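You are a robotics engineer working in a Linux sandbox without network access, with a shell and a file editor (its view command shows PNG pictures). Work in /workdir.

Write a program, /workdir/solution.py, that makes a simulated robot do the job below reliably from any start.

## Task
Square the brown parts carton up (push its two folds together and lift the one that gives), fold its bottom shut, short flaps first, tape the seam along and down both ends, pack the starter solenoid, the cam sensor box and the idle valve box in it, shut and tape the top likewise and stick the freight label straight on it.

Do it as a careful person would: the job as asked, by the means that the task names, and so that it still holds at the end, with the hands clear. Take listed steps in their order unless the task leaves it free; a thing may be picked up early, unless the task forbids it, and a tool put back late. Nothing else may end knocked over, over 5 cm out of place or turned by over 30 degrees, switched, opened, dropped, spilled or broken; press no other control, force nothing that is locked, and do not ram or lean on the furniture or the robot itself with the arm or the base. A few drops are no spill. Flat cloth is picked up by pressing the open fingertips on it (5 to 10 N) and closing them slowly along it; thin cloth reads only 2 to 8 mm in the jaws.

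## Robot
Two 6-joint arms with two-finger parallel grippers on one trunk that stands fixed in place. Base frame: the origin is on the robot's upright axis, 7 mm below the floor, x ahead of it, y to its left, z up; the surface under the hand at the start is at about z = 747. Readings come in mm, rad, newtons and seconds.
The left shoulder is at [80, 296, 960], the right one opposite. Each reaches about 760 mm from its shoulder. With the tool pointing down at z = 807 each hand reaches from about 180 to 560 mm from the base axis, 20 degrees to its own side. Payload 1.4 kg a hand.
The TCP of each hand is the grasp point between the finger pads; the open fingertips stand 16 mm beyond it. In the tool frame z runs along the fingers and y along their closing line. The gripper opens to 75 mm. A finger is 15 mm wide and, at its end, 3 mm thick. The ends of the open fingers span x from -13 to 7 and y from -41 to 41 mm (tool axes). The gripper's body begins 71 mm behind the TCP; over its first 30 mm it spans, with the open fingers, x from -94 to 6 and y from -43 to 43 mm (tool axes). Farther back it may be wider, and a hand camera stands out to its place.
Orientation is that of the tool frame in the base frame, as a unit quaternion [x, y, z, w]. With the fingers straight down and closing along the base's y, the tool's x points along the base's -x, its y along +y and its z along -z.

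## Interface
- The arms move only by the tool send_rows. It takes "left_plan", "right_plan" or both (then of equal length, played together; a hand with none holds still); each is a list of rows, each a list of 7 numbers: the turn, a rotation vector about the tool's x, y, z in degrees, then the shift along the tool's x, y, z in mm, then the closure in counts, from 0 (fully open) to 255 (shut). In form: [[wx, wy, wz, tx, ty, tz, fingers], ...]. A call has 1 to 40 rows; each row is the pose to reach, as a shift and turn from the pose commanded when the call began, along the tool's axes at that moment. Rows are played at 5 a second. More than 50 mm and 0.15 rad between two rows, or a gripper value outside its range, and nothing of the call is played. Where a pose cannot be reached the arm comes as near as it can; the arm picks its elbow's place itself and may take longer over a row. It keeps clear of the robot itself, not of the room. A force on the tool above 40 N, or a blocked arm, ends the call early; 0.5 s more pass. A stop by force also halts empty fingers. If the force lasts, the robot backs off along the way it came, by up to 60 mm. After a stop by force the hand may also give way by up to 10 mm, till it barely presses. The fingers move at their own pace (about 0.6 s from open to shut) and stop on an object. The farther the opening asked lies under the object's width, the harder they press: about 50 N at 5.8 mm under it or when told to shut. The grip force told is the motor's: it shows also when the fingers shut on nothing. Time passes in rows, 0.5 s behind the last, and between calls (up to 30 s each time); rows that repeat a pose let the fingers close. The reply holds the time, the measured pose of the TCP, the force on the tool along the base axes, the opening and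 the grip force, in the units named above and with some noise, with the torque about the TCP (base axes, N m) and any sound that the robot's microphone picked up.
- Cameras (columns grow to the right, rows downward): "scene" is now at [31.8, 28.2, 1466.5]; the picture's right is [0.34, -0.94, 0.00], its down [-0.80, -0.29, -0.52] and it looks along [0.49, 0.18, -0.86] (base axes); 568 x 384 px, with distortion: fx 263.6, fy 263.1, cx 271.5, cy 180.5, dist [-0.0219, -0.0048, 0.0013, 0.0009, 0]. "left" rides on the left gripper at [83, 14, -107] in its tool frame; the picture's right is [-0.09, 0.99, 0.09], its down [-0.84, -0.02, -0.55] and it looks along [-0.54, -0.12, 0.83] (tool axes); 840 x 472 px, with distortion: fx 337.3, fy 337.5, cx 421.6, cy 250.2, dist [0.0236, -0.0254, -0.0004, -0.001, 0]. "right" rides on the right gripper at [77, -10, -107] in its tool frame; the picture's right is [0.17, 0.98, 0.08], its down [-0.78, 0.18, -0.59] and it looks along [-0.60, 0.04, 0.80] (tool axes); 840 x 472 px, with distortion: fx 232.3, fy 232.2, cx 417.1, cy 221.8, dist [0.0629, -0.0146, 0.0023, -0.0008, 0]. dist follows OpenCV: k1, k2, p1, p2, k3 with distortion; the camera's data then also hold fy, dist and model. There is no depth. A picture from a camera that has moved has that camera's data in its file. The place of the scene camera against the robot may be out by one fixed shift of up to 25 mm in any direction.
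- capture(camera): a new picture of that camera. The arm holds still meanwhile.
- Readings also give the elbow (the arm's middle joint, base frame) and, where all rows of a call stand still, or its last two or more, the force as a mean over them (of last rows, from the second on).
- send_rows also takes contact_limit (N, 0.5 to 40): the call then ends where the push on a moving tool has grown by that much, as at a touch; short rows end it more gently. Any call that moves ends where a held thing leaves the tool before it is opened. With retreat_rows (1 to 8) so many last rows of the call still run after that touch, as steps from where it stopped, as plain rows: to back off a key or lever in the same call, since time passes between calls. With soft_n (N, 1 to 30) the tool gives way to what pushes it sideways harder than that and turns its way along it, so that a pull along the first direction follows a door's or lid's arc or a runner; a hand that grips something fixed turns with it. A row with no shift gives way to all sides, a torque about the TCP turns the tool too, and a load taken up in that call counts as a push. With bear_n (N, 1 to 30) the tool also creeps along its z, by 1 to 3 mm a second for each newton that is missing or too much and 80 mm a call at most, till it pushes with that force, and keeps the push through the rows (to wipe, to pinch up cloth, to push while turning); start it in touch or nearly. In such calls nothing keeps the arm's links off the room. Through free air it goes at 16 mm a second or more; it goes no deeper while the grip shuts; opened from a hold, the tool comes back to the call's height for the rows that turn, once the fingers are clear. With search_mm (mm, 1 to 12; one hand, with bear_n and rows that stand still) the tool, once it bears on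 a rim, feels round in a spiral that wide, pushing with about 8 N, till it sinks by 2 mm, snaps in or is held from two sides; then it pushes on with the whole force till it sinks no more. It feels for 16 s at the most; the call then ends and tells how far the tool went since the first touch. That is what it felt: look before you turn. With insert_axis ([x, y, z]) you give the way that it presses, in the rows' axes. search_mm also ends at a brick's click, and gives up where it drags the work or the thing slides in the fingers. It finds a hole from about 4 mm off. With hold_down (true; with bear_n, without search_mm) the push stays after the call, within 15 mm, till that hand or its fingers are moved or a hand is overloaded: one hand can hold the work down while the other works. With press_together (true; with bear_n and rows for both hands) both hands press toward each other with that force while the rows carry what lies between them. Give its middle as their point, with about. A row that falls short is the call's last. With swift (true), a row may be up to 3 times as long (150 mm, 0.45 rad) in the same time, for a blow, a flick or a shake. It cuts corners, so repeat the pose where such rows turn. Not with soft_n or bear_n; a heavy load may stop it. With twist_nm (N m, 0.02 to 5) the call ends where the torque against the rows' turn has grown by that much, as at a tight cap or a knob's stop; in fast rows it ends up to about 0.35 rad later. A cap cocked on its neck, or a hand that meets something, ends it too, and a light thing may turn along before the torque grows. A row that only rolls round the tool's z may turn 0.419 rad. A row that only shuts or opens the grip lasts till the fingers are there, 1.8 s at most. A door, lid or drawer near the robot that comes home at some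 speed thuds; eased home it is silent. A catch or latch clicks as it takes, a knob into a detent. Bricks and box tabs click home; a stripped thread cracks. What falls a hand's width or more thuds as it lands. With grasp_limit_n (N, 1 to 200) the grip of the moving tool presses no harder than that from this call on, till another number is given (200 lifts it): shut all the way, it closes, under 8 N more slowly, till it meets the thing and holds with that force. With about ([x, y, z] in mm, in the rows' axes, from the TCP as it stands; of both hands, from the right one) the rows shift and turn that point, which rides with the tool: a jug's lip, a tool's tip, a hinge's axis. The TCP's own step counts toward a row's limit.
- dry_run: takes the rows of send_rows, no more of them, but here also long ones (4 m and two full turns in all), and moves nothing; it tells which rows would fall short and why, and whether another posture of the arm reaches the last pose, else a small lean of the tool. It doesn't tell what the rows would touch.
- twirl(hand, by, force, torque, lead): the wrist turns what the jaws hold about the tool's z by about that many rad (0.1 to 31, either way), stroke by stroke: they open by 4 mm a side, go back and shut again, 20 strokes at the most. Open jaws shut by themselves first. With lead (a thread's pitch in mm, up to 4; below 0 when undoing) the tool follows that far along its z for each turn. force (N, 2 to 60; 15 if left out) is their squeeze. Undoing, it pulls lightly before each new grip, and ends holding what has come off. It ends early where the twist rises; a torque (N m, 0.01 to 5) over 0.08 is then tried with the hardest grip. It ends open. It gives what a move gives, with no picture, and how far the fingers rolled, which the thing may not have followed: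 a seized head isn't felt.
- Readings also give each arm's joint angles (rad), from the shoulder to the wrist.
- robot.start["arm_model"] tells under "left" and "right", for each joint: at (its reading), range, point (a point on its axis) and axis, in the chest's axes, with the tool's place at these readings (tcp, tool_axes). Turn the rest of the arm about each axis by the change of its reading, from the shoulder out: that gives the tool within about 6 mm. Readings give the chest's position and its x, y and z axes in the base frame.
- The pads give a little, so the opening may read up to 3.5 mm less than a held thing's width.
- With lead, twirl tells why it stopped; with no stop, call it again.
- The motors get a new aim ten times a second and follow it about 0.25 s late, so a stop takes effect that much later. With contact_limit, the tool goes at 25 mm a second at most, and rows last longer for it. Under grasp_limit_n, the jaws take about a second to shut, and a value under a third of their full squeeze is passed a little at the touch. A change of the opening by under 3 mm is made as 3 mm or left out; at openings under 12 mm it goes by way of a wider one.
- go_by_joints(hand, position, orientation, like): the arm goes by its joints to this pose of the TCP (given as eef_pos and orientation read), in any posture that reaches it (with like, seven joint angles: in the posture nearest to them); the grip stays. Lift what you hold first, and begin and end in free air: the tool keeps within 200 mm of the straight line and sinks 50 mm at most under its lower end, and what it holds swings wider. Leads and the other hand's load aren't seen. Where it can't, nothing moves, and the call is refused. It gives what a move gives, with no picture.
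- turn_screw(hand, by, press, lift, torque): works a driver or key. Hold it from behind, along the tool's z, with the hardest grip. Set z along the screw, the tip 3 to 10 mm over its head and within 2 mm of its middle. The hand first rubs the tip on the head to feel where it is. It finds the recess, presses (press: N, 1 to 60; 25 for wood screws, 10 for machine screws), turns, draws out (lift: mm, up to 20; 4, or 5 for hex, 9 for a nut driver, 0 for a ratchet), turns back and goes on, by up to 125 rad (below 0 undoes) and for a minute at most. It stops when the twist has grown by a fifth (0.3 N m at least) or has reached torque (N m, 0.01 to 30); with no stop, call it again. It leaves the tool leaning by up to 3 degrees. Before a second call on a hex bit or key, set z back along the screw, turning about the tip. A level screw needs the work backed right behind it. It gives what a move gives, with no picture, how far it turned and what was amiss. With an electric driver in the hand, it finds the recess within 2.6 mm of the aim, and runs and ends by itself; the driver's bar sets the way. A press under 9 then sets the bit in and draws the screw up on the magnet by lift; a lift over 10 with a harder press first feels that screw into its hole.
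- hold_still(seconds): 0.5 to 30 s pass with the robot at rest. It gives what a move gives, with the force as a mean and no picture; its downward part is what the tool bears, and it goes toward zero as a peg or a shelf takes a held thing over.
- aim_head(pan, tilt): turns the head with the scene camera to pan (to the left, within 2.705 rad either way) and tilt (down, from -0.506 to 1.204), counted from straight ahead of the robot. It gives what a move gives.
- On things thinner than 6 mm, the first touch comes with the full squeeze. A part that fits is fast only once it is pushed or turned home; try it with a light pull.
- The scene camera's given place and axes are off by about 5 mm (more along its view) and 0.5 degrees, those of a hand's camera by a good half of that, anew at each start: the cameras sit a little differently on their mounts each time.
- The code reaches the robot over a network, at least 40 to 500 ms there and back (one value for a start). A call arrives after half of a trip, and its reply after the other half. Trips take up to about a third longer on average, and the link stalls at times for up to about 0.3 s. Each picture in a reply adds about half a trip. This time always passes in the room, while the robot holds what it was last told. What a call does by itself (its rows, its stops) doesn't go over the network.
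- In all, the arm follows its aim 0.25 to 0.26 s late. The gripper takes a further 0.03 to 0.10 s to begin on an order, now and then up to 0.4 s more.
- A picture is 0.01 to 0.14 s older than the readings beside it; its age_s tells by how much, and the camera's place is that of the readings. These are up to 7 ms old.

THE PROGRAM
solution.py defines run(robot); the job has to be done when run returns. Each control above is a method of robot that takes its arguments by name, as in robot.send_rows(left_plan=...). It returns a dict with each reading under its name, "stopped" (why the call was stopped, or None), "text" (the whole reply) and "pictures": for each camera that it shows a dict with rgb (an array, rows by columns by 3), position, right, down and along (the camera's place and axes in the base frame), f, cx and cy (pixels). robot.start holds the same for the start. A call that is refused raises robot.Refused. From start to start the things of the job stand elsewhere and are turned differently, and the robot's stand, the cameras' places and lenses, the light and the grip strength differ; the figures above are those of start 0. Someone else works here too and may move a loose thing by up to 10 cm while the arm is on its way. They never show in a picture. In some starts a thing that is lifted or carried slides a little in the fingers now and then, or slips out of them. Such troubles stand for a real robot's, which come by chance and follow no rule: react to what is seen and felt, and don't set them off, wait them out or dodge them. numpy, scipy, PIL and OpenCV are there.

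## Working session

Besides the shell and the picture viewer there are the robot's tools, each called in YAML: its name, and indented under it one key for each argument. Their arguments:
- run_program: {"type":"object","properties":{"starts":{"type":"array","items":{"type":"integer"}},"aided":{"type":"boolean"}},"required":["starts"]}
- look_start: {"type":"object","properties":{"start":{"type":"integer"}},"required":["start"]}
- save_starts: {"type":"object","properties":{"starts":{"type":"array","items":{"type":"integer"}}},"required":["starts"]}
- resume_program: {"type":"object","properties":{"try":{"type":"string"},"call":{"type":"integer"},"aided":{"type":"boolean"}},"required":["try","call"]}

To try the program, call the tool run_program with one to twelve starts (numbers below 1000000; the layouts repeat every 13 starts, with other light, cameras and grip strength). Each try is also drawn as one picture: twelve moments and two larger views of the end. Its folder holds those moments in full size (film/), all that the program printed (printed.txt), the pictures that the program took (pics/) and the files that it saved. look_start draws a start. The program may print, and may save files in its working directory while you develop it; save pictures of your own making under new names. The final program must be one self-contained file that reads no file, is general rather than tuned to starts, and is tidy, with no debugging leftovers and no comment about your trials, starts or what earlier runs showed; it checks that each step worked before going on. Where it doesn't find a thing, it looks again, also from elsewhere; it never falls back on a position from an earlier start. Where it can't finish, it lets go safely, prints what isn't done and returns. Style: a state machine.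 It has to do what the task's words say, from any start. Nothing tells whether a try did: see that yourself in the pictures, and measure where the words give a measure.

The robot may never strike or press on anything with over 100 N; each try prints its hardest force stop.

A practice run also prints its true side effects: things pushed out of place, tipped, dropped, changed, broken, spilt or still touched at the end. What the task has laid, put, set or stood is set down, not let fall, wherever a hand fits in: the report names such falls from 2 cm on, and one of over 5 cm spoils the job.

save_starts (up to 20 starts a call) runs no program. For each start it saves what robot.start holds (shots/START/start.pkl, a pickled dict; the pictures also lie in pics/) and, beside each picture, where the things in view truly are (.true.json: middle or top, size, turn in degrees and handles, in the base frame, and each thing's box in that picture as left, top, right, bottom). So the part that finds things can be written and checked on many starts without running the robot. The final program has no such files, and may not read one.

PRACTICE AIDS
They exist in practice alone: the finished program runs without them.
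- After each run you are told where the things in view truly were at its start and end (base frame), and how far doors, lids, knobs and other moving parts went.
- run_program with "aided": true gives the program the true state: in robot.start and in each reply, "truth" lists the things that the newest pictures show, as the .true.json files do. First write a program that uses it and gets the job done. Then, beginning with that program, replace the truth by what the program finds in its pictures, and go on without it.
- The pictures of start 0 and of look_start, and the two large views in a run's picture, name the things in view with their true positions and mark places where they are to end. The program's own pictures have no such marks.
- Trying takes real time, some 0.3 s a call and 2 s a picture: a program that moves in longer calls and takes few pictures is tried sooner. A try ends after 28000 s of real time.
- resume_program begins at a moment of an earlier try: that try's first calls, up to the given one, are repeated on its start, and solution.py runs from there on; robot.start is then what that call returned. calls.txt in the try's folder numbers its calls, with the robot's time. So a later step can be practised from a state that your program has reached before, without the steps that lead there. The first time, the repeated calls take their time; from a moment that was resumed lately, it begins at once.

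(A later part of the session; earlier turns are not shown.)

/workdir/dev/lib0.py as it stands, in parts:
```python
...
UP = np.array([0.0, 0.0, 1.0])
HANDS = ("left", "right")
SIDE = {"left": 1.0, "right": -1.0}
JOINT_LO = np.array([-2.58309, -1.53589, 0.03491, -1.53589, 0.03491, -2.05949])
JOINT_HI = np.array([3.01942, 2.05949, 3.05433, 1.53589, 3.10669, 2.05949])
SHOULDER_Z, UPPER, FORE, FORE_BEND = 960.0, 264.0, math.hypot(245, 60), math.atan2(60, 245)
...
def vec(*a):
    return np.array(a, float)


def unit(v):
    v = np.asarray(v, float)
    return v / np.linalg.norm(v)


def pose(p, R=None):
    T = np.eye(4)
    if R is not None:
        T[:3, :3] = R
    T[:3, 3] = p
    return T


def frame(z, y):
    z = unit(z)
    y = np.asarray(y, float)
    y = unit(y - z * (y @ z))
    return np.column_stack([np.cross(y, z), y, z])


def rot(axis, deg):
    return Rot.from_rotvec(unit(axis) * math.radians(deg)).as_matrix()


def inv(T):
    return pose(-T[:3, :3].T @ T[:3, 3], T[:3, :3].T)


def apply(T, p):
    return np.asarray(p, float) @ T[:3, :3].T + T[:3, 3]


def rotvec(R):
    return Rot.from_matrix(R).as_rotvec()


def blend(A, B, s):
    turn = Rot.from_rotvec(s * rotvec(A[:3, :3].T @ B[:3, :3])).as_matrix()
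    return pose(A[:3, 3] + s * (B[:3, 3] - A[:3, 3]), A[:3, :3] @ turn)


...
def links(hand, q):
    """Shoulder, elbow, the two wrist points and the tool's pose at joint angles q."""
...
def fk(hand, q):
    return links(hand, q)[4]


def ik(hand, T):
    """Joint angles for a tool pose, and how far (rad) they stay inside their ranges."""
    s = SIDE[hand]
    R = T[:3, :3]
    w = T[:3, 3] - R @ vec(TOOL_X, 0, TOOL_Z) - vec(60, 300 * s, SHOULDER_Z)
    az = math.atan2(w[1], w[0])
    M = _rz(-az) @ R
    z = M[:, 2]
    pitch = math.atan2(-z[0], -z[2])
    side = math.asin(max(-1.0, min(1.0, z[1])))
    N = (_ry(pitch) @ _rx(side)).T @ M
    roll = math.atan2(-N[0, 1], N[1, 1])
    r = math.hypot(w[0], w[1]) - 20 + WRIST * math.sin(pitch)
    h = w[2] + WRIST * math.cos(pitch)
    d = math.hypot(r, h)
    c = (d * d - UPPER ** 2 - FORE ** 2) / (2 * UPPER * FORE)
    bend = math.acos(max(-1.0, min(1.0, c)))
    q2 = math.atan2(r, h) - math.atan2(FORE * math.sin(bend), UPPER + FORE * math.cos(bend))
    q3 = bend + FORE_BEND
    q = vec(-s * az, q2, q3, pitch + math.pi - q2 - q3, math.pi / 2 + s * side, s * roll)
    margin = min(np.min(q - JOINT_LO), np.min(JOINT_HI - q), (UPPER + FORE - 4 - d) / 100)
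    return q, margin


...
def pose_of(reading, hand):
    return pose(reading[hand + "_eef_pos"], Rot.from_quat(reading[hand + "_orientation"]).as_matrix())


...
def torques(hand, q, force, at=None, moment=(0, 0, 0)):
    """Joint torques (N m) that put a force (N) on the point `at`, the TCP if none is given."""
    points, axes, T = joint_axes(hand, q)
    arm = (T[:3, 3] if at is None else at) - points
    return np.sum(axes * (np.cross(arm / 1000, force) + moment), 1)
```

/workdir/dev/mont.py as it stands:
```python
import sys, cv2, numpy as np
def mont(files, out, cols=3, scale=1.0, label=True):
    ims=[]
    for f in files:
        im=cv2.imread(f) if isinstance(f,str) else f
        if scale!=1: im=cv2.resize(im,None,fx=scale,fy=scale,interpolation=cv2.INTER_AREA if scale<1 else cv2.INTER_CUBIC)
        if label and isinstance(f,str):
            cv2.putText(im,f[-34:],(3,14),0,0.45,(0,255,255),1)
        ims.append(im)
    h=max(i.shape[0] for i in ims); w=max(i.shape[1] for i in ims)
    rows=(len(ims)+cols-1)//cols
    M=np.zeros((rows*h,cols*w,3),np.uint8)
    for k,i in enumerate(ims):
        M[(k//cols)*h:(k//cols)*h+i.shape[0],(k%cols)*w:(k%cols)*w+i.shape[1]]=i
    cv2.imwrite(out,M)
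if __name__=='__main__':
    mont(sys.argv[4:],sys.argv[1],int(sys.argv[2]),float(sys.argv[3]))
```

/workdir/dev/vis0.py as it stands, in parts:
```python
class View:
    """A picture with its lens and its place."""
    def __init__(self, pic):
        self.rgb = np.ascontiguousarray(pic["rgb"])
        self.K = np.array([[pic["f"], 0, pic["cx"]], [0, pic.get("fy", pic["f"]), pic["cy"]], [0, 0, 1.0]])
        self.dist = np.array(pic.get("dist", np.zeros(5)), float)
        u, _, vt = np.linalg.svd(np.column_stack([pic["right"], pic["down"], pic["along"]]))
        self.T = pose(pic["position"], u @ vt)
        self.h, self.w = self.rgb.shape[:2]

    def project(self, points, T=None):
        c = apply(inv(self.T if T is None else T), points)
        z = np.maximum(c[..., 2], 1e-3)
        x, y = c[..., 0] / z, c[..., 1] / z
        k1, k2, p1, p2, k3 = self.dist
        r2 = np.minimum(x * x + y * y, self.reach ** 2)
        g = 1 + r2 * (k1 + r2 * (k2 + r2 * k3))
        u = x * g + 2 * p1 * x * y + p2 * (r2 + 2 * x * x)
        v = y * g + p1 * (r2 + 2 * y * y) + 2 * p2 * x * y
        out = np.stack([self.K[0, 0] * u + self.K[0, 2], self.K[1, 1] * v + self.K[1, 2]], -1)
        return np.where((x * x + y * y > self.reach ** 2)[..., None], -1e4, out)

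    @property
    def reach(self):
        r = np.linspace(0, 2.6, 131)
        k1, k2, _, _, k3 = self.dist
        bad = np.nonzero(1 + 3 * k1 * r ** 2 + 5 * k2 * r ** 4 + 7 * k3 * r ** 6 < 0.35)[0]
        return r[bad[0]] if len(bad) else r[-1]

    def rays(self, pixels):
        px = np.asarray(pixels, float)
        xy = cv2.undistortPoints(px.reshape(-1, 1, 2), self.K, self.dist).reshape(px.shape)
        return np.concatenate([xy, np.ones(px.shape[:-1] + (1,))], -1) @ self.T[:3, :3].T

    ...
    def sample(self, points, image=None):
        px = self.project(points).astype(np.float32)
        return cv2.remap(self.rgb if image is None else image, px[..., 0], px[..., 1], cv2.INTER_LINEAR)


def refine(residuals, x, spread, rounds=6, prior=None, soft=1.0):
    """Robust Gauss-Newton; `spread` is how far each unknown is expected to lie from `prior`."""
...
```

```bash
cd /workdir; cat >> dev/lib0.py <<'E'


def small_pose(x):
    """A pose from a shift (mm) and a rotation vector (degrees)."""
    return pose(x[:3], cv2.Rodrigues(np.radians(x[3:6]))[0])
E
cat > /tmp/t.py <<'E'
# choose calibration poses: greedy, minimising predicted fingertip error
for f in ('lib0','vis0','dv'): exec(open(f'dev/{f}.py').read())
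rng=np.random.default_rng(0); h='right'
M=pose([82,-10,-107],np.column_stack([[0,1,0],[-.8,0,-.6],[-.6,0,.8]]))
def low(T): return apply(T,[[0,45,16],[0,-45,16],[-94,45,-70],[-94,-45,-70],[100,0,-100]])
def tool(q,x):
    B=pose([60,-300,920]); return B@small_pose(x[6:12])@inv(B)@fk(h,q+np.radians(x[:6]))
def jac(q,cam):
    f=lambda x:tool(q,x)@(M@small_pose(x[12:18])@pose([0,-80,250]) if cam else np.eye(4))
    T=f(np.zeros(18)); return np.array([np.r_[((A:=f(e*1e-3))-T)[:3,3],np.degrees(rotvec(A[:3,:3]@T[:3,:3].T))*4]/1e-3 for e in np.eye(18)]).T
C=[]
while len(C)<700:
    q=np.round(rng.uniform([-0.4,-0.3,0.6,-0.2,0.7,-1.8],[0.9,1.2,2.2,1.4,2.4,1.8]),1); T=fk(h,q); L=low(T)
    if not 875<L[:,2].min()<1020 or L[:,0].max()>560 or L[:,0].min()<220 or links(h,q)[3][0]>520 or L[:,1].max()>-50 or links(h,q)[3][1]>-90: continue
    c=apply(T,[81,0,-107]); d=T[:3,:3]@vec(-0.3,0,0.95)
    if d[2]>-0.72: continue
    p=c+d*(740-c[2])/d[2]
    if not(380<p[0]<600 and -330<p[1]<-30): continue
    J=jac(q,1); C.append((q,J.T@J))
W=[]
while len(W)<100:
    q=rng.uniform([-0.6,-0.2,0.6,-0.8,0.5,-1.9],[1.0,1.5,2.4,1.48,2.6,1.9]); T=fk(h,q)
    if 740<T[2,3]<1000 and 220<T[0,3]<600 and -550<T[1,3]<100 and T[2,2]<0: W.append(jac(q,0))
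W=sum(j.T@j for j in W)/100
I0=np.diag(1/np.r_[[4]*6,[10,10,10,1,1,1],[3,3,3,.4,.4,.4]]**2); S=list(range(10))
cost=lambda S:np.trace(W@np.linalg.inv(I0+sum(C[i][1] for i in S)))
for it in range(3):
    for k in range(10): S[k]=min(range(len(C)),key=lambda i:cost(S[:k]+[i]+S[k+1:]))
    print(np.sqrt(cost(S)))
Q=sorted([C[i][0].tolist() for i in S],key=lambda q:q[5]); print(Q)
for a,b in zip(Q,Q[1:]):
    L=np.vstack([low(fk(h,np.array(a)*(1-t)+np.array(b)*t)) for t in np.linspace(0,1,20)]); print(L.min(0),L.max(0))
E
python3 /tmp/t.py
```

```text
2.1531638230510657
2.1484122025831147
2.1484122025831147
[[0.6, 0.3, 2.0, 0.7, 2.3, -1.6], [0.6, 0.3, 2.0, 0.7, 2.3, -1.6], [-0.4, 0.0, 1.7, 1.3, 1.3, -1.2], [0.5, 0.2, 1.9, 0.8, 1.4, -1.0], [0.3, 0.5, 1.1, 1.2, 1.4, -0.9], [-0.4, 0.4, 2.0, 1.0, 0.8, 1.0], [0.3, 0.7, 1.1, 1.4, 2.0, 1.1], [-0.0, 0.9, 1.1, 1.4, 0.9, 1.2], [0.5, -0.3, 2.1, 0.8, 1.8, 1.6], [-0.4, 0.5, 1.8, 0.6, 0.9, 1.6]]
[ 323.23 -257.15  909.58] [ 470.17 -101.64 1067.05]
[ 240.88 -497.62  909.22] [ 472.18 -101.64 1103.31]
[ 240.88 -497.62  883.72] [ 447.58  -64.55 1103.31]
[ 320.39 -288.46  883.72] [ 540.71  -63.46 1109.37]
[ 299.28 -389.69  880.68] [ 548.15  -90.52 1109.37]
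[ 318.3  -389.18  870.  ] [ 552.3  -106.68 1047.  ]
[ 383.45 -290.91  873.09] [ 552.67 -101.52 1048.95]
[ 251.1  -289.42  894.91] [ 549.61  -51.69 1103.63]
[ 251.1  -459.01  879.57] [ 540.55  -53.04 1103.63]
```

```bash
cd /workdir; python3 - <<'E'
s=open('dev/lib0.py').read()
s=s.replace('''def ik(hand, T):
    """Joint angles for a tool pose, and how far (rad) they stay inside their ranges."""''','''def ik(hand, T, offsets=0.0):
    """Joint readings for a tool pose, and how far (rad) they stay inside their ranges."""''')
s=s.replace("math.pi / 2 + s * side, s * roll)\n","math.pi / 2 + s * side, s * roll) - offsets\n")
open('dev/lib0.py','w').write(s)
s=open('dev/vis0.py').read()
s=s.replace('''        self.h, self.w = self.rgb.shape[:2]
''','''        self.h, self.w = self.rgb.shape[:2]
        r = np.linspace(0, 2.6, 131)
        slope = 1 + 3 * self.dist[0] * r ** 2 + 5 * self.dist[1] * r ** 4 + 7 * self.dist[4] * r ** 6
        self.reach = r[np.minimum.accumulate(slope) > 0.35][-1]
''')
a=s.index('    @property'); b=s.index('    def rays')
s=s[:a]+s[b:]
open('dev/vis0.py','w').write(s)
E
cat > dev/rig.py <<'E'
class Failed(Exception):
    """A step of the job cannot be finished."""


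OPEN, SHUT = 0, 255
PARK = vec(-1.15, 0.2, 1.5, 1.35, 1.57, -0.6)


def closure(width):
    return 255 * (1 - min(max(width, 0.0), 75.0) / 75.0)


class Arm:
    """One arm: its calibration (joint offsets, base and camera mount) and its last command."""

    def __init__(self, hand, start):
        self.hand = hand
        self.error = np.zeros(18)
        self.command = pose_of(start, hand)
        self.mount = inv(self.command) @ View(start["pictures"][hand]).T
        self.grip = OPEN

    def base(self, error):
        foot = pose([60, 300 * SIDE[self.hand], SHOULDER_Z - 40])
        return foot @ small_pose(error[6:12]) @ inv(foot)

    def tool(self, q, error=None):
        error = self.error if error is None else error
        return self.base(error) @ fk(self.hand, q + np.radians(error[:6]))

    def camera(self, q, error=None):
        error = self.error if error is None else error
        return self.tool(q, error) @ self.mount @ small_pose(error[12:])

    def joints(self, T):
        return ik(self.hand, inv(self.base(self.error)) @ T, np.radians(self.error[:6]))

    def aim(self):
        return self.tool(ik(self.hand, self.command)[0])


class Rig:
    """Moves both arms in calibrated coordinates and takes calibrated pictures."""

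    def __init__(self, robot):
        self.robot = robot
        self.reading = robot.start
        self.arms = {h: Arm(h, robot.start) for h in HANDS}
        self.scene_error = np.zeros(6)
        self.table = 742.0

    def joints(self, hand):
        return ik(hand, pose_of(self.reading, hand))[0]

    def tool(self, hand):
        return self.arms[hand].tool(self.joints(hand))

    def aim(self, hand):
        return self.arms[hand].aim()

    def force(self, hand):
        return np.array(self.reading.get(hand + "_mean force", self.reading[hand + "_ft_force"]), float)

    def opening(self, hand):
        return self.reading[hand + "_opening"]

    def margin(self, hand, T):
        return self.arms[hand].joints(T)[1]

    def raw_view(self, camera):
        return View(self.robot.capture(camera=camera)["pictures"][camera])

    def scene_pose(self, T, error):
        return pose(T[:3, 3] + error[:3], small_pose(error)[:3, :3] @ T[:3, :3])

    def look(self, camera="scene"):
        view = self.raw_view(camera)
        if camera == "scene":
            view.T = self.scene_pose(view.T, self.scene_error)
        else:
            arm = self.arms[camera]
            view.T = arm.camera(ik(camera, view.T @ inv(arm.mount))[0])
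        return view

    def play(self, paths, grips=None, **options):
        """Plays lists of joint readings, one a row; returns why the robot stopped, if it did."""
        for hand, grip in (grips or {}).items():
            self.arms[hand].grip = grip
        count = len(next(iter(paths.values())))
        size = math.ceil(count / math.ceil(count / 40))
        for first in range(0, count, size):
            plans = {}
            for hand, path in paths.items():
                arm = self.arms[hand]
                steps = [inv(arm.command) @ fk(hand, q) for q in path[first:first + size]]
                plans[hand + "_plan"] = [
                    [*np.degrees(rotvec(D[:3, :3])).tolist(), *D[:3, 3].tolist(), float(arm.grip)] for D in steps]
            self.reading = self.robot.send_rows(**plans, **options)
            stopped = self.reading["stopped"]
            for hand, path in paths.items():
                self.arms[hand].command = (pose_of(self.reading, hand) if stopped
                                           else fk(hand, path[first:first + size][-1]))
            if stopped:
                return stopped
        return None

    def move(self, speed=150.0, rest=1, grips=None, options=None, **ways):
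        """Straight lines through the tool poses given for each hand, the hands keeping step."""
        ways = {h: [w] if isinstance(w, np.ndarray) else list(w) for h, w in ways.items()}
        last = {h: self.aim(h) for h in ways}
        paths = {h: [] for h in ways}
        for k in range(max(map(len, ways.values()))):
            goal = {h: w[min(k, len(w) - 1)] for h, w in ways.items()}
            length = max(max(np.linalg.norm(goal[h][:3, 3] - last[h][:3, 3]),
                             330 * np.linalg.norm(rotvec(last[h][:3, :3].T @ goal[h][:3, :3]))) for h in ways)
            count = max(1, math.ceil(length / (speed / 5)))
            for h in ways:
                for i in range(1, count + 1):
                    T = blend(last[h], goal[h], i / count)
                    q, margin = self.arms[h].joints(T)
                    if margin < -0.03:
                        raise Failed(f"the {h} hand cannot reach {np.round(T[:3, 3])}")
                    paths[h].append(q)
            last = goal
        return self.play({h: p + p[-1:] * rest for h, p in paths.items()}, grips, **(options or {}))

    def swing(self, rest=1, grips=None, step=44.0, **goals):
        """Joint-space moves through the joint readings or tool poses given for each hand."""
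        paths = {}
        for hand, way in goals.items():
            last, paths[hand] = ik(hand, self.arms[hand].command)[0], []
            for goal in [way] if isinstance(way, np.ndarray) else way:
                if goal.ndim == 2:
                    goal, margin = self.arms[hand].joints(goal)
                    if margin < -0.03:
                        raise Failed(f"a pose is out of the {hand} hand's reach")
                probe = [fk(hand, q) for q in np.linspace(last, goal, 13)]
                rate = max(max(np.linalg.norm(a[:3, 3] - b[:3, 3]), 330 * np.linalg.norm(rotvec(a[:3, :3].T @ b[:3, :3])))
                           for a, b in zip(probe, probe[1:]))
                paths[hand] += list(np.linspace(last, goal, max(1, math.ceil(12 * rate / step)) + 1)[1:])
                last = goal
        count = max(map(len, paths.values())) + rest
        return self.play({h: p + p[-1:] * (count - len(p)) for h, p in paths.items()}, grips)

    def grip(self, rows=4, options=None, **grips):
        paths = {h: [ik(h, self.arms[h].command)[0]] * rows for h in grips}
        return self.play(paths, grips, **(options or {}))
E
cat > dev/calib.py <<'E'
SURVEY = np.array([[-0.4, 0.0, 1.7, 1.3, 1.3, -1.2], [0.6, 0.3, 1.9, 0.8, 2.3, -1.6], [0.5, 0.2, 1.8, 0.9, 1.4, -1.0],
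                   [0.3, 0.5, 1.1, 1.2, 1.4, -0.9], [0.1, 0.1, 1.9, 0.5, 1.7, 0.0], [0.3, 0.65, 1.1, 1.4, 2.0, 1.1],
                   [0.0, 0.85, 1.1, 1.4, 0.9, 1.2], [0.5, -0.3, 2.1, 0.8, 1.8, 1.6], [-0.4, 0.5, 1.75, 0.6, 0.9, 1.6],
                   [-0.4, 0.35, 1.95, 1.0, 0.8, 1.0]])
ARM_SPREAD = np.r_[2, 2, 2, 4, 3, 5, 10, 10, 6, 0.7, 0.7, 0.2, 3, 3, 3, 0.4, 0.4, 0.4]
SCENE_SPREAD = np.r_[14, 14, 14, 0.6, 0.6, 0.6, 12]


def level_grid(x0, x1, y0, y1, z, step):
    """Points of a level plane, laid out like a map seen from the robot."""
    x, y = np.meshgrid(np.arange(x1, x0, -step), np.arange(y1, y0, -step), indexing="ij")
    return np.dstack([x, y, np.full(x.shape, z)]).astype(float)


def bench_texture(view, grid):
    grey = np.log(cv2.cvtColor(view.rgb, cv2.COLOR_RGB2GRAY).astype(np.float32) + 10)
    top = view.sample(grid, np.dstack([grey, np.ones_like(grey)]))
    band = cv2.GaussianBlur(top[..., 0], (0, 0), 1.0) - cv2.GaussianBlur(top[..., 0], (0, 0), 5.0)
    return np.clip(band, -0.1, 0.1), cv2.erode((top[..., 1] > 0.99).astype(np.uint8), np.ones((9, 9))) > 0


def patch_matches(view, texture, bare, grid, reach, least):
    """Where patches of the bench, as a hand camera sees them, lie in the scene camera's map."""
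    half, step = 12, grid[0, 0, 0] - grid[1, 0, 0]
    seen, valid = bench_texture(view, grid)
    padded = cv2.copyMakeBorder(texture, reach, reach, reach, reach, cv2.BORDER_CONSTANT)
    pairs = []
    for i in range(half, grid.shape[0] - half, half):
        for j in range(half, grid.shape[1] - half, half):
            if unit(grid[i, j] - view.T[:3, 3])[2] > -0.4 or not valid[i - half:i + half, j - half:j + half].all():
                continue
            m = cv2.matchTemplate(padded[i - half:i + half + 2 * reach, j - half:j + half + 2 * reach],
                                  seen[i - half:i + half, j - half:j + half], cv2.TM_CCOEFF_NORMED)
            _, best, _, (b, a) = cv2.minMaxLoc(m)
            row, col = i + a - reach, j + b - reach
            if best < least or not (0 < a < 2 * reach and 0 < b < 2 * reach):
                continue
            if 0 <= row < bare.shape[0] and 0 <= col < bare.shape[1] and bare[row, col]:
                da = 0.5 * (m[a - 1, b] - m[a + 1, b]) / (m[a - 1, b] - 2 * best + m[a + 1, b] - 1e-9)
                db = 0.5 * (m[a, b - 1] - m[a, b + 1]) / (m[a, b - 1] - 2 * best + m[a, b + 1] - 1e-9)
                pairs.append((grid[row, col] - step * vec(da, db, 0), grid[i, j]))
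    return np.array(pairs).reshape(-1, 2, 3)


def register(view, texture, bare, grid):
    """Places a hand camera on the bench's pattern; gives the matched bench points and their pixels."""
    for reach, least, tolerance in ((35, 0.5, 5.0), (6, 0.65, 2.0), (3, 0.7, 1.3)):
        pairs = patch_matches(view, texture, bare, grid, reach, least)
        if len(pairs) < 15:
            return None
        _, good = cv2.findHomography(pairs[:, 1, :2], pairs[:, 0, :2], cv2.RANSAC, tolerance, maxIters=5000)
        if good is None or good.sum() < 15:
            return None
        pairs = pairs[good.ravel() > 0]
        points, pixels, T = pairs[:, 0], view.project(pairs[:, 1]), view.T
        x = refine(lambda x: (view.project(points, T @ small_pose(x)) - pixels).ravel(),
                   np.zeros(6), [30, 30, 30, 8, 8, 8])
        view.T = T @ small_pose(x)
    keep = np.linspace(0, len(points) - 1, min(len(points), 60)).astype(int)
    return (points[keep], pixels[keep]) if len(points) >= 25 else None


def calibrate(rig):
    """Fits both arms, the scene camera and the bench's height to one another. Gives each arm's misfits in pixels."""
    scene = rig.raw_view("scene")
    grid = level_grid(160, 860, -700, 560, rig.table, 2.0)
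    texture, bare = bench_texture(scene, grid)
    tint = np.log(cv2.GaussianBlur(scene.sample(grid), (0, 0), 3).astype(np.float32) + 8)
    tint = tint[..., 0] - tint[..., 2]
    bare &= cv2.erode((np.abs(tint - np.median(tint[bare])) < 0.25).astype(np.uint8), np.ones((17, 17))) > 0
    shots = []
    for hand, arm in rig.arms.items():
        for q in SURVEY:
            rig.swing(rest=4, **{hand: q})
            view = rig.raw_view(hand)
            joints = ik(hand, view.T @ inv(arm.mount))[0]
            found = register(view, texture, bare, grid)
            if found:
                shots.append((hand, joints, view, found[0] - scene.T[:3, 3], found[1]))
        rig.swing(rest=0, **{hand: PARK})

    def misfits(x):
        eye, turn = scene.T[:3, 3] + x[:3], small_pose(x)[:3, :3]
        for hand, joints, view, rays, pixels in shots:
            rays = rays @ turn.T
            points = eye + rays * ((rig.table + x[6] - eye[2]) / rays[:, 2:])
            error = x[7:25] if hand == "left" else x[25:]
            yield (view.project(points, rig.arms[hand].camera(joints, error)) - pixels).ravel()

    if not shots:
        return {h: [] for h in HANDS}
    x = refine(lambda x: 0.4 * np.concatenate(list(misfits(x))), np.zeros(43),
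               np.r_[SCENE_SPREAD, ARM_SPREAD, ARM_SPREAD], rounds=10, soft=0.4)
    left = [float(np.sqrt(np.mean(m ** 2))) for m in misfits(x)]
    rig.scene_error, rig.table = x[:6], rig.table + x[6]
    rig.arms["left"].error, rig.arms["right"].error = x[7:25], x[25:]
    return {h: [m for m, shot in zip(left, shots) if shot[0] == h] for h in HANDS}
E
cat > dev/devlib.py <<'E'
import pickle, base64, copy
np.set_printoptions(precision=1,suppress=True,linewidth=170)
class Spy:
    """counts calls, keeps the newest truth"""
    def __init__(s,robot,n=0):
        s.r=robot; s.n=n; s.start=robot.start; s.Refused=robot.Refused; s.truth={}; s.fresh=set(); s.eat(robot.start); s.pics=[]
    def eat(s,r):
        s.fresh=set()
        for t in r.get('truth') or []:
            k=t['name'].replace('brown parts carton ','').replace('brown parts ',''); s.truth[k]=t; s.fresh.add(k)
    def __getattr__(s,name):
        def f(**k):
            r=getattr(s.r,name)(**k); s.n+=1; s.eat(r)
            if r.get('stopped'): log('STOP',s.n,r['stopped'])
            if name!='dry_run':
                ex=[l for l in r['text'].split('\n') if not l.startswith(('left_','right_','chest','head pan','clock','taken')) and 'joints allow' not in l]
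                if ex: log('NOTE',s.n,ex)
            return r
        return f
def log(*a):
    with open('log.txt','a') as f: print(*a,file=f)
def angles(sp):
    ab=lambda k:''.join(w[0] for w in k.split())
    c=sp.truth.get('carton') if 'carton' in sp.fresh else None
    return ' '.join(f"{ab(k)}={sp.truth[k]['now']:.0f}" for k in sorted(sp.fresh) if 'now' in sp.truth[k])+(f" | {c['centre']} y{c['yaw']:.0f} t{c['tilt']}" if c else '')
def checkpoint(name,rig,**more):
    r=copy.copy(rig); r.robot=None; r.reading={k:v for k,v in r.reading.items() if k!='pictures'}
    pickle.dump(dict(n=rig.robot.n,rig={**r.__dict__,'arms':{h:a.__dict__ for h,a in r.arms.items()}},more=more,truth=rig.robot.truth),open(f'ck_{name}.pkl','wb')); log('checkpoint',name,rig.robot.n)
def restore(robot):
    d=pickle.loads(base64.b64decode(CK)); rig=Rig.__new__(Rig); rig.__dict__.update(d['rig']); rig.robot=Spy(robot,d['n']); rig.robot.truth={**d['truth'],**rig.robot.truth}
    for h in HANDS:
        a=Arm.__new__(Arm); a.__dict__.update(d['rig']['arms'][h]); rig.arms[h]=a
    return rig,d['more']
def snap(rig,name,cam='scene'):
    v=rig.look(cam); cv2.imwrite(f's_{rig.robot.n:03d}_{name}.png',v.rgb[...,::-1]); pickle.dump({k:x for k,x in v.__dict__.items() if k!='rgb'},open(f's_{rig.robot.n:03d}_{name}.pkl','wb')); return v
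def state(rig,tag,hands=HANDS):
    log(rig.robot.n,tag,*[f"{h[0]} at{rig.tool(h)[:3,3].round(0)} d{(rig.tool(h)-rig.aim(h))[:3,3]} r{np.degrees(rotvec(rig.tool(h)[:3,:3]@rig.aim(h)[:3,:3].T))} F{rig.force(h)} o{rig.opening(h):.0f}" for h in hands],angles(rig.robot))
E
cat > dev/build.py <<'E'
import sys,base64,os,pickle
# build.py experiment.py [checkpoint.pkl]
parts=[p for p in 'lib0 vis0 rig calib see model plan'.split() if os.path.exists(f'/workdir/dev/{p}.py')]
src='\n\n'.join(open(f'/workdir/dev/{p}.py').read() for p in parts+['devlib'])
if len(sys.argv)>2:
    b=open(sys.argv[2],'rb').read(); src+='\nCK=%r\n'%base64.b64encode(b).decode(); print('call',pickle.loads(b)['n'])
open('/workdir/solution.py','w').write(src+'\n\n'+'\n'.join(open(f).read() for f in sys.argv[1].split(',')))
E
cat > dev/e4.py <<'E'
def run(robot):
    rig=Rig(Spy(robot))
    rig.swing(left=PARK,right=PARK)
    rig.robot.aim_head(pan=-0.1,tilt=1.05)
    log(calibrate(rig)); log(rig.table,rig.scene_error,[a.error for a in rig.arms.values()])
    snap(rig,'start')
    checkpoint('cal',rig)
    D=frame([0,0,-1],[0,1,0])
    for h,p in (('left',vec(400,40,0)),):
        rig.swing(grips={h:SHUT},**{h:pose(p+UP*860,D)})
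        for dz in (30,8,4,2,0,-2,-4,-8,-12,-16):
            rig.move(speed=60,rest=3,**{h:pose(p+UP*(rig.table+16+dz),D)}); state(rig,dz,[h])
        rig.grip(rows=15,**{h:SHUT}); state(rig,'hold',[h])
        for d in (5,10,20,40):
            rig.move(speed=60,rest=3,**{h:pose(p+vec(d,0,0)+UP*(rig.table+16-16),D)}); state(rig,('x',d),[h])
        for d in (5,10,20):
            rig.move(speed=60,rest=3,**{h:pose(p+vec(40,d,0)+UP*(rig.table+16-16),D)}); state(rig,('y',d),[h])
        rig.move(rest=3,**{h:pose(p+UP*(rig.table+40),D)}); state(rig,'up',[h])
        rig.move(speed=20,options=dict(contact_limit=4),**{h:pose(p+UP*(rig.table-5),D)}); state(rig,'touch',[h])
        rig.move(rest=5,**{h:pose(p+UP*(rig.table+40),D)}); state(rig,'up',[h])
E
python3 dev/build.py dev/e4.py
```

```text
(no output)
```

run_program:
  starts: [8]
  aided: true

```text
start 8: the program ran to its end; ended at 130 s after 68 calls; force stops 0; side effects: none; picture: runs/006_start8/film.png
truly, at the start (base frame, mm): brown parts carton middle [378.0, -123.0, 734.0], turned -96.0 degrees; starter solenoid middle [320.0, 281.0, 756.0], turned 68.0 degrees; brown parts carton inside top [334.0, -118.0, 816.0], turned -96.0 degrees; cam sensor box middle [309.0, 148.0, 752.0], turned 46.0 degrees; idle valve box middle [412.0, 137.0, 757.0], turned 110.0 degrees; freight label middle [549.0, 137.0, 808.0], turned -69.0 degrees; brown parts carton left wall middle [382.0, -88.0, 741.0], turned to 2.0 degrees (shut 90.0, open 0.0); brown parts carton front bottom flap middle [287.0, -113.0, 734.0], turned to 0.0 degrees (shut 90.0, open 0.0); brown parts carton left bottom flap middle [295.0, -79.0, 741.0], turned to 0.0 degrees (shut 90.0, open 0.0); brown parts carton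 back wall middle [362.0, -282.0, 744.0], turned to 178.0 degrees (shut 90.0, open 0.0); brown parts carton front top flap middle [469.0, -132.0, 734.0], turned to 0.0 degrees (shut 90.0, open 0.0); brown parts carton left top flap middle [469.0, -97.0, 741.0], turned to 0.0 degrees (shut 90.0, open 0.0); brown parts carton back bottom flap middle [271.0, -272.0, 744.0], turned to 0.0 degrees (shut 90.0, open 0.0); brown parts carton back top flap middle [453.0, -291.0, 744.0], turned to 0.0 degrees (shut 90.0, open 0.0); label feeder middle [574.0, 146.0, 770.0], turned -69.0 degrees; red tape gun middle [470.0, -464.0, 761.0], turned -20.0 degrees
truly, at the end (base frame, mm): brown parts carton middle [378.0, -123.0, 734.0], turned -96.0 degrees; starter solenoid middle [320.0, 281.0, 756.0], turned 68.0 degrees; brown parts carton inside top [334.0, -118.0, 816.0], turned -96.0 degrees; cam sensor box middle [309.0, 148.0, 752.0], turned 46.0 degrees; idle valve box middle [412.0, 137.0, 757.0], turned 110.0 degrees; freight label middle [549.0, 137.0, 808.0], turned -69.0 degrees; brown parts carton left wall middle [382.0, -88.0, 741.0], turned to 2.0 degrees (shut 90.0, open 0.0); brown parts carton left bottom flap middle [295.0, -79.0, 741.0], turned to 0.0 degrees (shut 90.0, open 0.0); brown parts carton left top flap middle [469.0, -97.0, 741.0], turned to 0.0 degrees (shut 90.0, open 0.0); brown parts carton front bottom flap middle [287.0, -113.0, 734.0], turned to 0.0 degrees (shut 90.0, open 0.0); brown parts carton front top flap middle [469.0, -132.0, 734.0], turned to 0.0 degrees (shut 90.0, open 0.0); label feeder middle [574.0, 146.0, 770.0], turned -69.0 degrees; brown parts carton back wall middle [362.0, -282.0, 744.0], turned to 178.0 degrees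 (shut 90.0, open 0.0); brown parts carton back bottom flap middle [271.0, -272.0, 744.0], turned to 0.0 degrees (shut 90.0, open 0.0); brown parts carton back top flap middle [453.0, -291.0, 744.0], turned to 0.0 degrees (shut 90.0, open 0.0); brown parts carton right wall middle [358.0, -317.0, 737.0], turned to 2.0 degrees (shut 90.0, open 0.0)
truly, parts that move: brown parts carton left wall turns from 90 (shut) to 0 (open) degrees: 2 at the start, 2 to 2 on the way, 2 at the end; brown parts carton front bottom flap turns from 90 (shut) to 0 (open) degrees: 0 at the start, 0 to 0 on the way, 0 at the end; brown parts carton left bottom flap turns from 90 (shut) to 0 (open) degrees: 0 at the start, 0 to 0 on the way, 0 at the end; brown parts carton back wall turns from 90 (shut) to 0 (open) degrees: 178 at the start, 178 to 178 on the way, 178 at the end; brown parts carton front top flap turns from 90 (shut) to 0 (open) degrees: 0 at the start, 0 to 0 on the way, 0 at the end; brown parts carton left top flap turns from 90 (shut) to 0 (open) degrees: 0 at the start, 0 to 0 on the way, 0 at the end; brown parts carton back bottom flap turns from 90 (shut) to 0 (open) degrees: 0 at the start, 0 to 0 on the way, 0 at the end; brown parts carton back top flap turns from 90 (shut) to 0 (open) degrees: 0 at the start, 0 to 0 on the way, 0 at the end
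```

```bash
cd /workdir; cat > last <<'E'
#!/bin/bash
d=$(ls -d /workdir/runs/* | tail -1); echo $d; cat $d/log.txt
E
chmod +x last; ./last; tail -1 runs/006*/calls.txt
```

```text
/workdir/runs/006_start8
{'left': [0.6457629319502937, 0.42189409893805396, 0.41447368704879817, 0.6679615830875546, 0.25367315662512496, 1.681442167858455, 0.2956458238893304, 0.7160621091125199, 0.8570918955797407], 'right': [0.5703144396461689, 0.3926457328471675, 0.3815532232328667, 0.38870726772685593, 0.3256727399639349, 0.7308278739209814, 0.47015845016915664, 0.6361342684448993, 1.0838257183503814]}
734.3548810791696 [ 15.1   8.1 -10.9  -0.4   0.3  -0.2] [array([-0.4,  0.9,  0. , -4.8,  1.1,  7. , -8.7,  0.4,  2.7,  0. , -1.2,  0. , -1.8,  0.7,  0.3,  0.1,  0.1,  0.1]), array([ 0.2,  0.2, -0.2, -3.2,  0. ,  0.2,  1. , -4.5,  1.3,  0. , -0.4,  0. ,  0.1,  5.5, -0.7, -0.2, -0.1, -0. ])]
checkpoint cal 46
48 30 l at[399.  39. 784.] d[-0.8 -1.3  3.4] r[-0.4 -0.3 -0.3] F[-0.2 -0.   0.6] o0 bbf=0 btf=0 bw=178 fbf=0 ftf=0 lbf=0 ltf=0 lw=2 | [378.0, -123.0, 734.0] y-96 t0
49 8 l at[399.  38. 760.] d[-1.  -1.7  2. ] r[-0.4 -0.2 -0.3] F[ 0.1 -0.2  0.5] o0 bbf=0 btf=0 bw=178 fbf=0 ftf=0 lbf=0 ltf=0 lw=2 | [378.0, -123.0, 734.0] y-96 t0
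50 4 l at[399.  39. 756.] d[-1.  -1.2  2. ] r[-0.4 -0.2 -0.2] F[-1.3  0.4  0.7] o0 bbf=0 btf=0 bw=178 fbf=0 ftf=0 lbf=0 ltf=0 lw=2 | [378.0, -123.0, 734.0] y-96 t0
51 2 l at[399.  39. 755.] d[-0.9 -1.2  2.6] r[-0.4 -0.1 -0.2] F[-0.7  0.4 -0. ] o0 bbf=0 btf=0 bw=178 fbf=0 ftf=0 lbf=0 ltf=0 lw=2 | [378.0, -123.0, 734.0] y-96 t0
52 0 l at[399.  39. 752.] d[-0.7 -1.1  1.7] r[-0.3  0.  -0.1] F[-1.1  0.2  0. ] o0 bbf=0 btf=0 bw=178 fbf=0 ftf=0 lbf=0 ltf=0 lw=2 | [378.0, -123.0, 734.0] y-96 t0
53 -2 l at[400.  39. 751.] d[-0.3 -1.2  2.6] r[-0.3  0.  -0.1] F[-0.7  0.2  0.2] o0 bbf=0 btf=0 bw=178 fbf=0 ftf=0 lbf=0 ltf=0 lw=2 | [378.0, -123.0, 734.0] y-96 t0
54 -4 l at[400.  39. 751.] d[-0.3 -1.3  4.5] r[-0.3  0.  -0.1] F[-1.   0.9  1.4] o0 bbf=0 btf=0 bw=178 fbf=0 ftf=0 lbf=0 ltf=0 lw=2 | [378.0, -123.0, 734.0] y-96 t0
55 -8 l at[400.  39. 751.] d[-0.3 -1.3  8.5] r[-0.3 -0.1 -0.2] F[-1.3  1.2  2.9] o0 bbf=0 btf=0 bw=178 fbf=0 ftf=0 lbf=0 ltf=0 lw=2 | [378.0, -123.0, 734.0] y-96 t0
56 -12 l at[399.  38. 751.] d[-0.6 -1.5 12.4] r[-0.3 -0.1 -0.2] F[-0.3  0.9  4.7] o0 bbf=0 btf=0 bw=178 fbf=0 ftf=0 lbf=0 ltf=0 lw=2 | [378.0, -123.0, 734.0] y-96 t0
57 -16 l at[399.  38. 751.] d[-0.5 -1.6 16.3] r[-0.3  0.1 -0.3] F[-2.3  1.5  5.9] o0 bbf=0 btf=0 bw=178 fbf=0 ftf=0 lbf=0 ltf=0 lw=2 | [378.0, -123.0, 734.0] y-96 t0
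58 hold l at[399.  38. 751.] d[-0.5 -1.6 16.3] r[-0.3  0.1 -0.3] F[-1.4  0.8  5.4] o0 bbf=0 btf=0 bw=178 fbf=0 ftf=0 lbf=0 ltf=0 lw=2 | [378.0, -123.0, 734.0] y-96 t0
59 ('x', 5) l at[400.  39. 751.] d[-4.9 -1.3 16.3] r[ 0.1  0.8 -0.3] F[-2.6  1.6  6. ] o0 bbf=0 btf=0 bw=178 fbf=0 ftf=0 lbf=0 ltf=0 lw=2 | [378.0, -123.0, 734.0] y-96 t0
60 ('x', 10) l at[401.  39. 751.] d[-9.3 -1.2 16.4] r[ 0.3  1.7 -0.2] F[-3.6  1.1  6. ] o0 bbf=0 btf=0 bw=178 fbf=0 ftf=0 lbf=0 ltf=0 lw=2 | [378.0, -123.0, 734.0] y-96 t0
61 ('x', 20) l at[401.  39. 752.] d[-18.9  -1.1  17.5] r[ 0.5  3.5 -0.6] F[-4.8  1.   5. ] o0 bbf=0 btf=0 bw=178 fbf=0 ftf=0 lbf=0 ltf=0 lw=2 | [378.0, -123.0, 734.0] y-96 t0
62 ('x', 40) l at[401.  39. 754.] d[-39.4  -1.1  19.7] r[ 1.3  8.2 -1. ] F[-8.   1.3  6.9] o0 bbf=0 btf=0 bw=178 fbf=0 ftf=0 lbf=0 ltf=0 lw=2 | [378.0, -123.0, 734.0] y-96 t0
63 ('y', 5) l at[401.  39. 754.] d[-38.9  -5.5  19.5] r[ 0.5  8.4 -1. ] F[-3.8 -2.   7.2] o0 bbf=0 btf=0 bw=178 fbf=0 ftf=0 lbf=0 ltf=0 lw=2 | [378.0, -123.0, 734.0] y-96 t0
64 ('y', 10) l at[402.  40. 754.] d[-38.4 -10.   19.2] r[-0.8  8.4 -0.7] F[-4.  -2.8  6.4] o0 bbf=0 btf=0 bw=178 fbf=0 ftf=0 lbf=0 ltf=0 lw=2 | [378.0, -123.0, 734.0] y-96 t0
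65 ('y', 20) l at[404.  42. 753.] d[-35.7 -17.7  18.8] r[-2.2  7.5 -0.7] F[-3.  -4.3  6.1] o0 bbf=0 btf=0 bw=178 fbf=0 ftf=0 lbf=0 ltf=0 lw=2 | [378.0, -123.0, 734.0] y-96 t0
66 up l at[398.  41. 772.] d[-1.6  0.7 -1.9] r[-0.2  0.7 -0.2] F[ 1.5 -1.  -0.1] o0 bbf=0 btf=0 bw=178 fbf=0 ftf=0 lbf=0 ltf=0 lw=2 | [378.0, -123.0, 734.0] y-96 t0
STOP 67 stopped in row 9 (left hand): the force on the tool changed by as much as was asked; the commanded pose now lies on the row's line, as far along as the tool got
NOTE 67 ["stopped in row 9 (left hand): the force on the tool changed by as much as was asked; the commanded pose now lies on the row's line, as far along as the tool got"]
67 touch l at[400.  40. 751.] d[0. 0. 0.] r[0. 0. 0.] F[-0.7  1.7  0.6] o0 bbf=0 btf=0 bw=178 fbf=0 ftf=0 lbf=0 ltf=0 lw=2 | [378.0, -123.0, 734.0] y-96 t0
68 up l at[399.  40. 771.] d[-0.9  0.5 -3.4] r[0.2 0.1 0.1] F[ 0.3  0.1 -0.5] o0 bbf=0 btf=0 bw=178 fbf=0 ftf=0 lbf=0 ltf=0 lw=2 | [378.0, -123.0, 734.0] y-96 t0
68 130.2 s send_rows
```

```bash
cd /workdir; python3 - <<'E'
s=open('dev/rig.py').read()
s=s.replace('''OPEN, SHUT = 0, 255
''','''OPEN, SHUT = 0, 255
STIFFNESS = vec(80, 80, 80, 10, 10, 10)
''')
s=s.replace('''        self.grip = OPEN

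    def base''','''        self.grip = OPEN
        self.load = np.zeros(6)
        self.lead = np.zeros(6)

    def base''')
s=s.replace('''        return self.tool(ik(self.hand, self.command)[0])
''','''        return self.tool(ik(self.hand, self.command)[0] - self.lead)
''')
a=s.index('    def move('); b=s.index('    def swing(')
s=s[:a]+'''    def move(self, speed=150.0, rest=1, grips=None, options=None, **ways):
        """Straight lines through each hand's tool poses, in step. A pose may come with the push to exert there."""
        ways = {h: [k if isinstance(k, tuple) else (k, np.zeros(6)) for k in (w if isinstance(w, list) else [w])]
                for h, w in ways.items()}
        last = {h: (self.aim(h), self.arms[h].load) for h in ways}
        paths, leads = {h: [] for h in ways}, {}
        for k in range(max(map(len, ways.values()))):
            goal = {h: w[min(k, len(w) - 1)] for h, w in ways.items()}
            length = max(apart(last[h][0], goal[h][0]) + 6 * np.linalg.norm((goal[h][1] - last[h][1])[:3])
                         + 30 * np.linalg.norm((goal[h][1] - last[h][1])[3:]) for h in ways)
            count = max(1, math.ceil(length / (speed / 5)))
            for h in ways:
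                for s in np.arange(1, count + 1) / count:
                    T, load = blend(last[h][0], goal[h][0], s), (1 - s) * last[h][1] + s * goal[h][1]
                    q, margin = self.arms[h].joints(T)
                    if margin < -0.03:
                        raise Failed(f"the {h} hand cannot reach {np.round(T[:3, 3])} {np.round(q, 2)}")
                    leads[h] = np.clip(q + torques(h, q, load[:3], moment=load[3:]) / STIFFNESS, JOINT_LO, JOINT_HI) - q
                    paths[h].append(q + leads[h])
            last = goal
        stopped = self.play({h: p + p[-1:] * rest for h, p in paths.items()}, grips, **(options or {}))
        for h in ways:
            self.arms[h].load, self.arms[h].lead = (np.zeros(6), np.zeros(6)) if stopped else (last[h][1], leads[h])
        return stopped

'''+s[b:]
s=s.replace('''                rate = max(max(np.linalg.norm(a[:3, 3] - b[:3, 3]), 330 * np.linalg.norm(rotvec(a[:3, :3].T @ b[:3, :3])))
                           for a, b in zip(probe, probe[1:]))
''','''                rate = max(apart(a, b) for a, b in zip(probe, probe[1:]))
''')
s=s.replace('''                last = goal
        count = max(map''','''                last = goal
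            self.arms[hand].load, self.arms[hand].lead = np.zeros(6), np.zeros(6)
        count = max(map''')
s=s.replace('''class Arm:''','''def apart(A, B):
    """How far two poses lie apart in mm, a turn counting as its arc at a third of a metre."""
    return max(np.linalg.norm(A[:3, 3] - B[:3, 3]), 330 * np.linalg.norm(rotvec(A[:3, :3].T @ B[:3, :3])))


def tip_at(point, R, tip=(0, 0, 16)):
    """The tool pose that puts a point of the tool, by default the fingertips, at `point`."""
    return pose(point - R @ np.asarray(tip, float), R)


def pushing(T, force, at=None):
    arm = np.zeros(3) if at is None else (at - T[:3, 3]) / 1000
    return T, np.r_[force, np.cross(arm, force)]


class Arm:''')
open('dev/rig.py','w').write(s)
s=open('dev/devlib.py').read()
s=s.replace("a=Arm.__new__(Arm); a.__dict__","a=Arm.__new__(Arm); a.load=np.zeros(6); a.lead=np.zeros(6); a.__dict__")
open('dev/devlib.py','w').write(s)
E
cat >> dev/dv.py <<'E'
def loadsnap(f):
    v=View.__new__(View); v.__dict__.update(pickle.load(open(f[:-4]+'.pkl','rb'))); v.rgb=cv2.imread(f)[...,::-1].copy(); return v
E
cat > /tmp/t.py <<'E'
for f in ('lib0','vis0','dv'): exec(open(f'dev/{f}.py').read())
v=loadsnap(glob.glob('runs/006_start8/s_*start.png')[0])
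G=grid(200,800,-750,450,734.4+9,1.0); im=v.sample(G).astype(float)
m=((np.log(im[...,0]+5)-np.log(im[...,2]+5)>0.22)&(im[...,1]>0.72*im[...,0])).astype(np.uint8); m=cv2.morphologyEx(cv2.morphologyEx(m,cv2.MORPH_CLOSE,np.ones((7,7))),cv2.MORPH_OPEN,np.ones((31,31)))
n,l,st,_=cv2.connectedComponentsWithStats(m); k=1+st[1:,4].argmax(); r=cv2.minAreaRect(G[l==k][:,:2].astype(np.float32)); print(r)
print(vec(378,-123)+80*vec(np.cos(np.radians(-96)),np.sin(np.radians(-96))))
E
python3 /tmp/t.py
```

```text
((371.45245361328125, -213.50193786621094), (416.1544189453125, 294.8067321777344), 85.26441192626953)
[ 369.64 -202.56]
```

```bash
cd /workdir; sed -i 's/>0.22)/>0.40)/' /tmp/t.py; python3 /tmp/t.py
```

```text
((380.73773193359375, -204.38526916503906), (384.32421875, 266.0845031738281), 84.80557250976562)
[ 369.64 -202.56]
```

```bash
cd /workdir; cat > dev/e5.py <<'E'
def run(robot):
    rig,M=restore(robot)
    C=pose([380.7,-204.4,rig.table],rot(UP,-95.5))@pose([-195,0,0])   # origin at left fold
    u,v=C[:3,0],C[:3,1]; P=lambda a,b,c:apply(C,[a,b,c])
    def tilt(deg): return frame(rot(v,deg)@-UP,-u)   # + : fingers point toward -u
    RL,RR=tilt(-20),tilt(25)
    def fold(th): return P(230+160*math.cos(math.radians(th))+1,0,160*math.sin(math.radians(th))+3)
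    def right(th): 
        t=min(25+th*0.5,60); R=tilt(t); s=min(7+th*0.3,14)
        return tip_at(fold(th),R,(0,3+s*0.23,16-s))
    rig.swing(grips=dict(left=SHUT,right=SHUT),left=tip_at(P(-12,0,100),RL),right=tip_at(P(398,0,100),RR))
    rig.move(left=tip_at(P(-12,0,0),RL),right=tip_at(P(398,0,2),RR),rest=2)
    snap(rig,'a'); state(rig,'down')
    checkpoint('down',rig)
    TL=pushing(tip_at(P(-8,0,0),RL),-3*UP)
    for th in (2,10,20,30,45,60):
        rig.move(speed=60,left=TL,right=right(th)); state(rig,th)
    snap(rig,'b')
    rig.move(speed=60,right=[right(45),right(30),right(20)]); state(rig,'back20')
    rig.move(speed=80,right=[right(t) for t in (30,45,60,75,90)]); state(rig,90);snap(rig,'c')
    checkpoint('90',rig)
    for th in (80,70,60,45,30):
        rig.move(speed=80,right=right(th)); state(rig,th)
    rig.robot.hold_still(seconds=10); state(rig,'wait',[])
    snap(rig,'d')
E
python3 dev/build.py dev/e5.py runs/006_start8/ck_cal.pkl
cat > last <<'E'
#!/bin/bash
# last [cols scale]: log of the newest run, and its snaps as /tmp/m.jpg
d=$(ls -d /workdir/runs/* | tail -1); echo $d; cat $d/log.txt
ls $d/s_*.png >/dev/null 2>&1 && python3 /workdir/dev/mont.py /tmp/m.jpg ${1:-2} ${2:-1} $d/s_*.png
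E
```

```text
call 46
```

resume_program:
  try: "runs/006_start8"
  call: 46
  aided: true

```text
start 8: the program ran to its end; ended at 130 s after 20 calls; force stops 0; side effects: none; picture: runs/007_start8/film.png
truly, at the start (base frame, mm): brown parts carton middle [378.0, -123.0, 734.0], turned -96.0 degrees; starter solenoid middle [320.0, 281.0, 756.0], turned 68.0 degrees; brown parts carton inside top [334.0, -118.0, 816.0], turned -96.0 degrees; cam sensor box middle [309.0, 148.0, 752.0], turned 46.0 degrees; idle valve box middle [412.0, 137.0, 757.0], turned 110.0 degrees; freight label middle [549.0, 137.0, 808.0], turned -69.0 degrees; brown parts carton left wall middle [382.0, -88.0, 741.0], turned to 2.0 degrees (shut 90.0, open 0.0); brown parts carton front bottom flap middle [287.0, -113.0, 734.0], turned to 0.0 degrees (shut 90.0, open 0.0); brown parts carton left bottom flap middle [295.0, -79.0, 741.0], turned to 0.0 degrees (shut 90.0, open 0.0); brown parts carton back wall middle [362.0, -282.0, 744.0], turned to 178.0 degrees (shut 90.0, open 0.0); brown parts carton front top flap middle [469.0, -132.0, 734.0], turned to 0.0 degrees (shut 90.0, open 0.0); brown parts carton left top flap middle [469.0, -97.0, 741.0], turned to 0.0 degrees (shut 90.0, open 0.0); brown parts carton back bottom flap middle [271.0, -272.0, 744.0], turned to 0.0 degrees (shut 90.0, open 0.0); brown parts carton back top flap middle [453.0, -291.0, 744.0], turned to 0.0 degrees (shut 90.0, open 0.0); label feeder middle [574.0, 146.0, 770.0], turned -69.0 degrees; red tape gun middle [470.0, -464.0, 761.0], turned -20.0 degrees
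truly, at the end (base frame, mm): brown parts carton middle [378.0, -120.0, 734.0], turned -96.0 degrees; starter solenoid middle [320.0, 281.0, 756.0], turned 68.0 degrees; brown parts carton inside top [334.0, -116.0, 816.0], turned -96.0 degrees; cam sensor box middle [309.0, 148.0, 752.0], turned 46.0 degrees; idle valve box middle [412.0, 137.0, 757.0], turned 110.0 degrees; freight label middle [549.0, 137.0, 808.0], turned -69.0 degrees; brown parts carton left wall middle [382.0, -85.0, 741.0], turned to 2.0 degrees (shut 90.0, open 0.0); brown parts carton right wall middle [359.0, -314.0, 737.0], turned to 2.0 degrees (shut 90.0, open 0.0); brown parts carton back wall middle [362.0, -279.0, 744.0], turned to 178.0 degrees (shut 90.0, open 0.0); brown parts carton left bottom flap middle [295.0, -76.0, 741.0], turned to 0.0 degrees (shut 90.0, open 0.0); brown parts carton right bottom flap middle [272.0, -305.0, 737.0], turned to -0.0 degrees (shut 90.0, open 0.0); brown parts carton left top flap middle [469.0, -94.0, 741.0], turned to 0.0 degrees (shut 90.0, open 0.0); brown parts carton right top flap middle [446.0, -323.0, 737.0], turned to -0.0 degrees (shut 90.0, open 0.0); brown parts carton back bottom flap middle [271.0, -270.0, 744.0], turned to 0.0 degrees (shut 90.0, open 0.0); brown parts carton front bottom flap middle [288.0, -111.0, 734.0], turned to 0.0 degrees (shut 90.0, open 0.0); brown parts carton back top flap middle [453.0, -289.0, 744.0], turned to 0.0 degrees (shut 90.0, open 0.0)
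truly, parts that move: brown parts carton left wall turns from 90 (shut) to 0 (open) degrees: 2 at the start, 2 to 2 on the way, 2 at the end; brown parts carton front bottom flap turns from 90 (shut) to 0 (open) degrees: 0 at the start, 0 to 0 on the way, 0 at the end; brown parts carton left bottom flap turns from 90 (shut) to 0 (open) degrees: 0 at the start, 0 to 0 on the way, 0 at the end; brown parts carton back wall turns from 90 (shut) to 0 (open) degrees: 178 at the start, 178 to 178 on the way, 178 at the end; brown parts carton front top flap turns from 90 (shut) to 0 (open) degrees: 0 at the start, 0 to 0 on the way, 0 at the end; brown parts carton left top flap turns from 90 (shut) to 0 (open) degrees: 0 at the start, 0 to 0 on the way, 0 at the end; brown parts carton back bottom flap turns from 90 (shut) to 0 (open) degrees: 0 at the start, 0 to 0 on the way, 0 at the end; brown parts carton back top flap turns from 90 (shut) to 0 (open) degrees: 0 at the start, 0 to 0 on the way, 0 at the end
```

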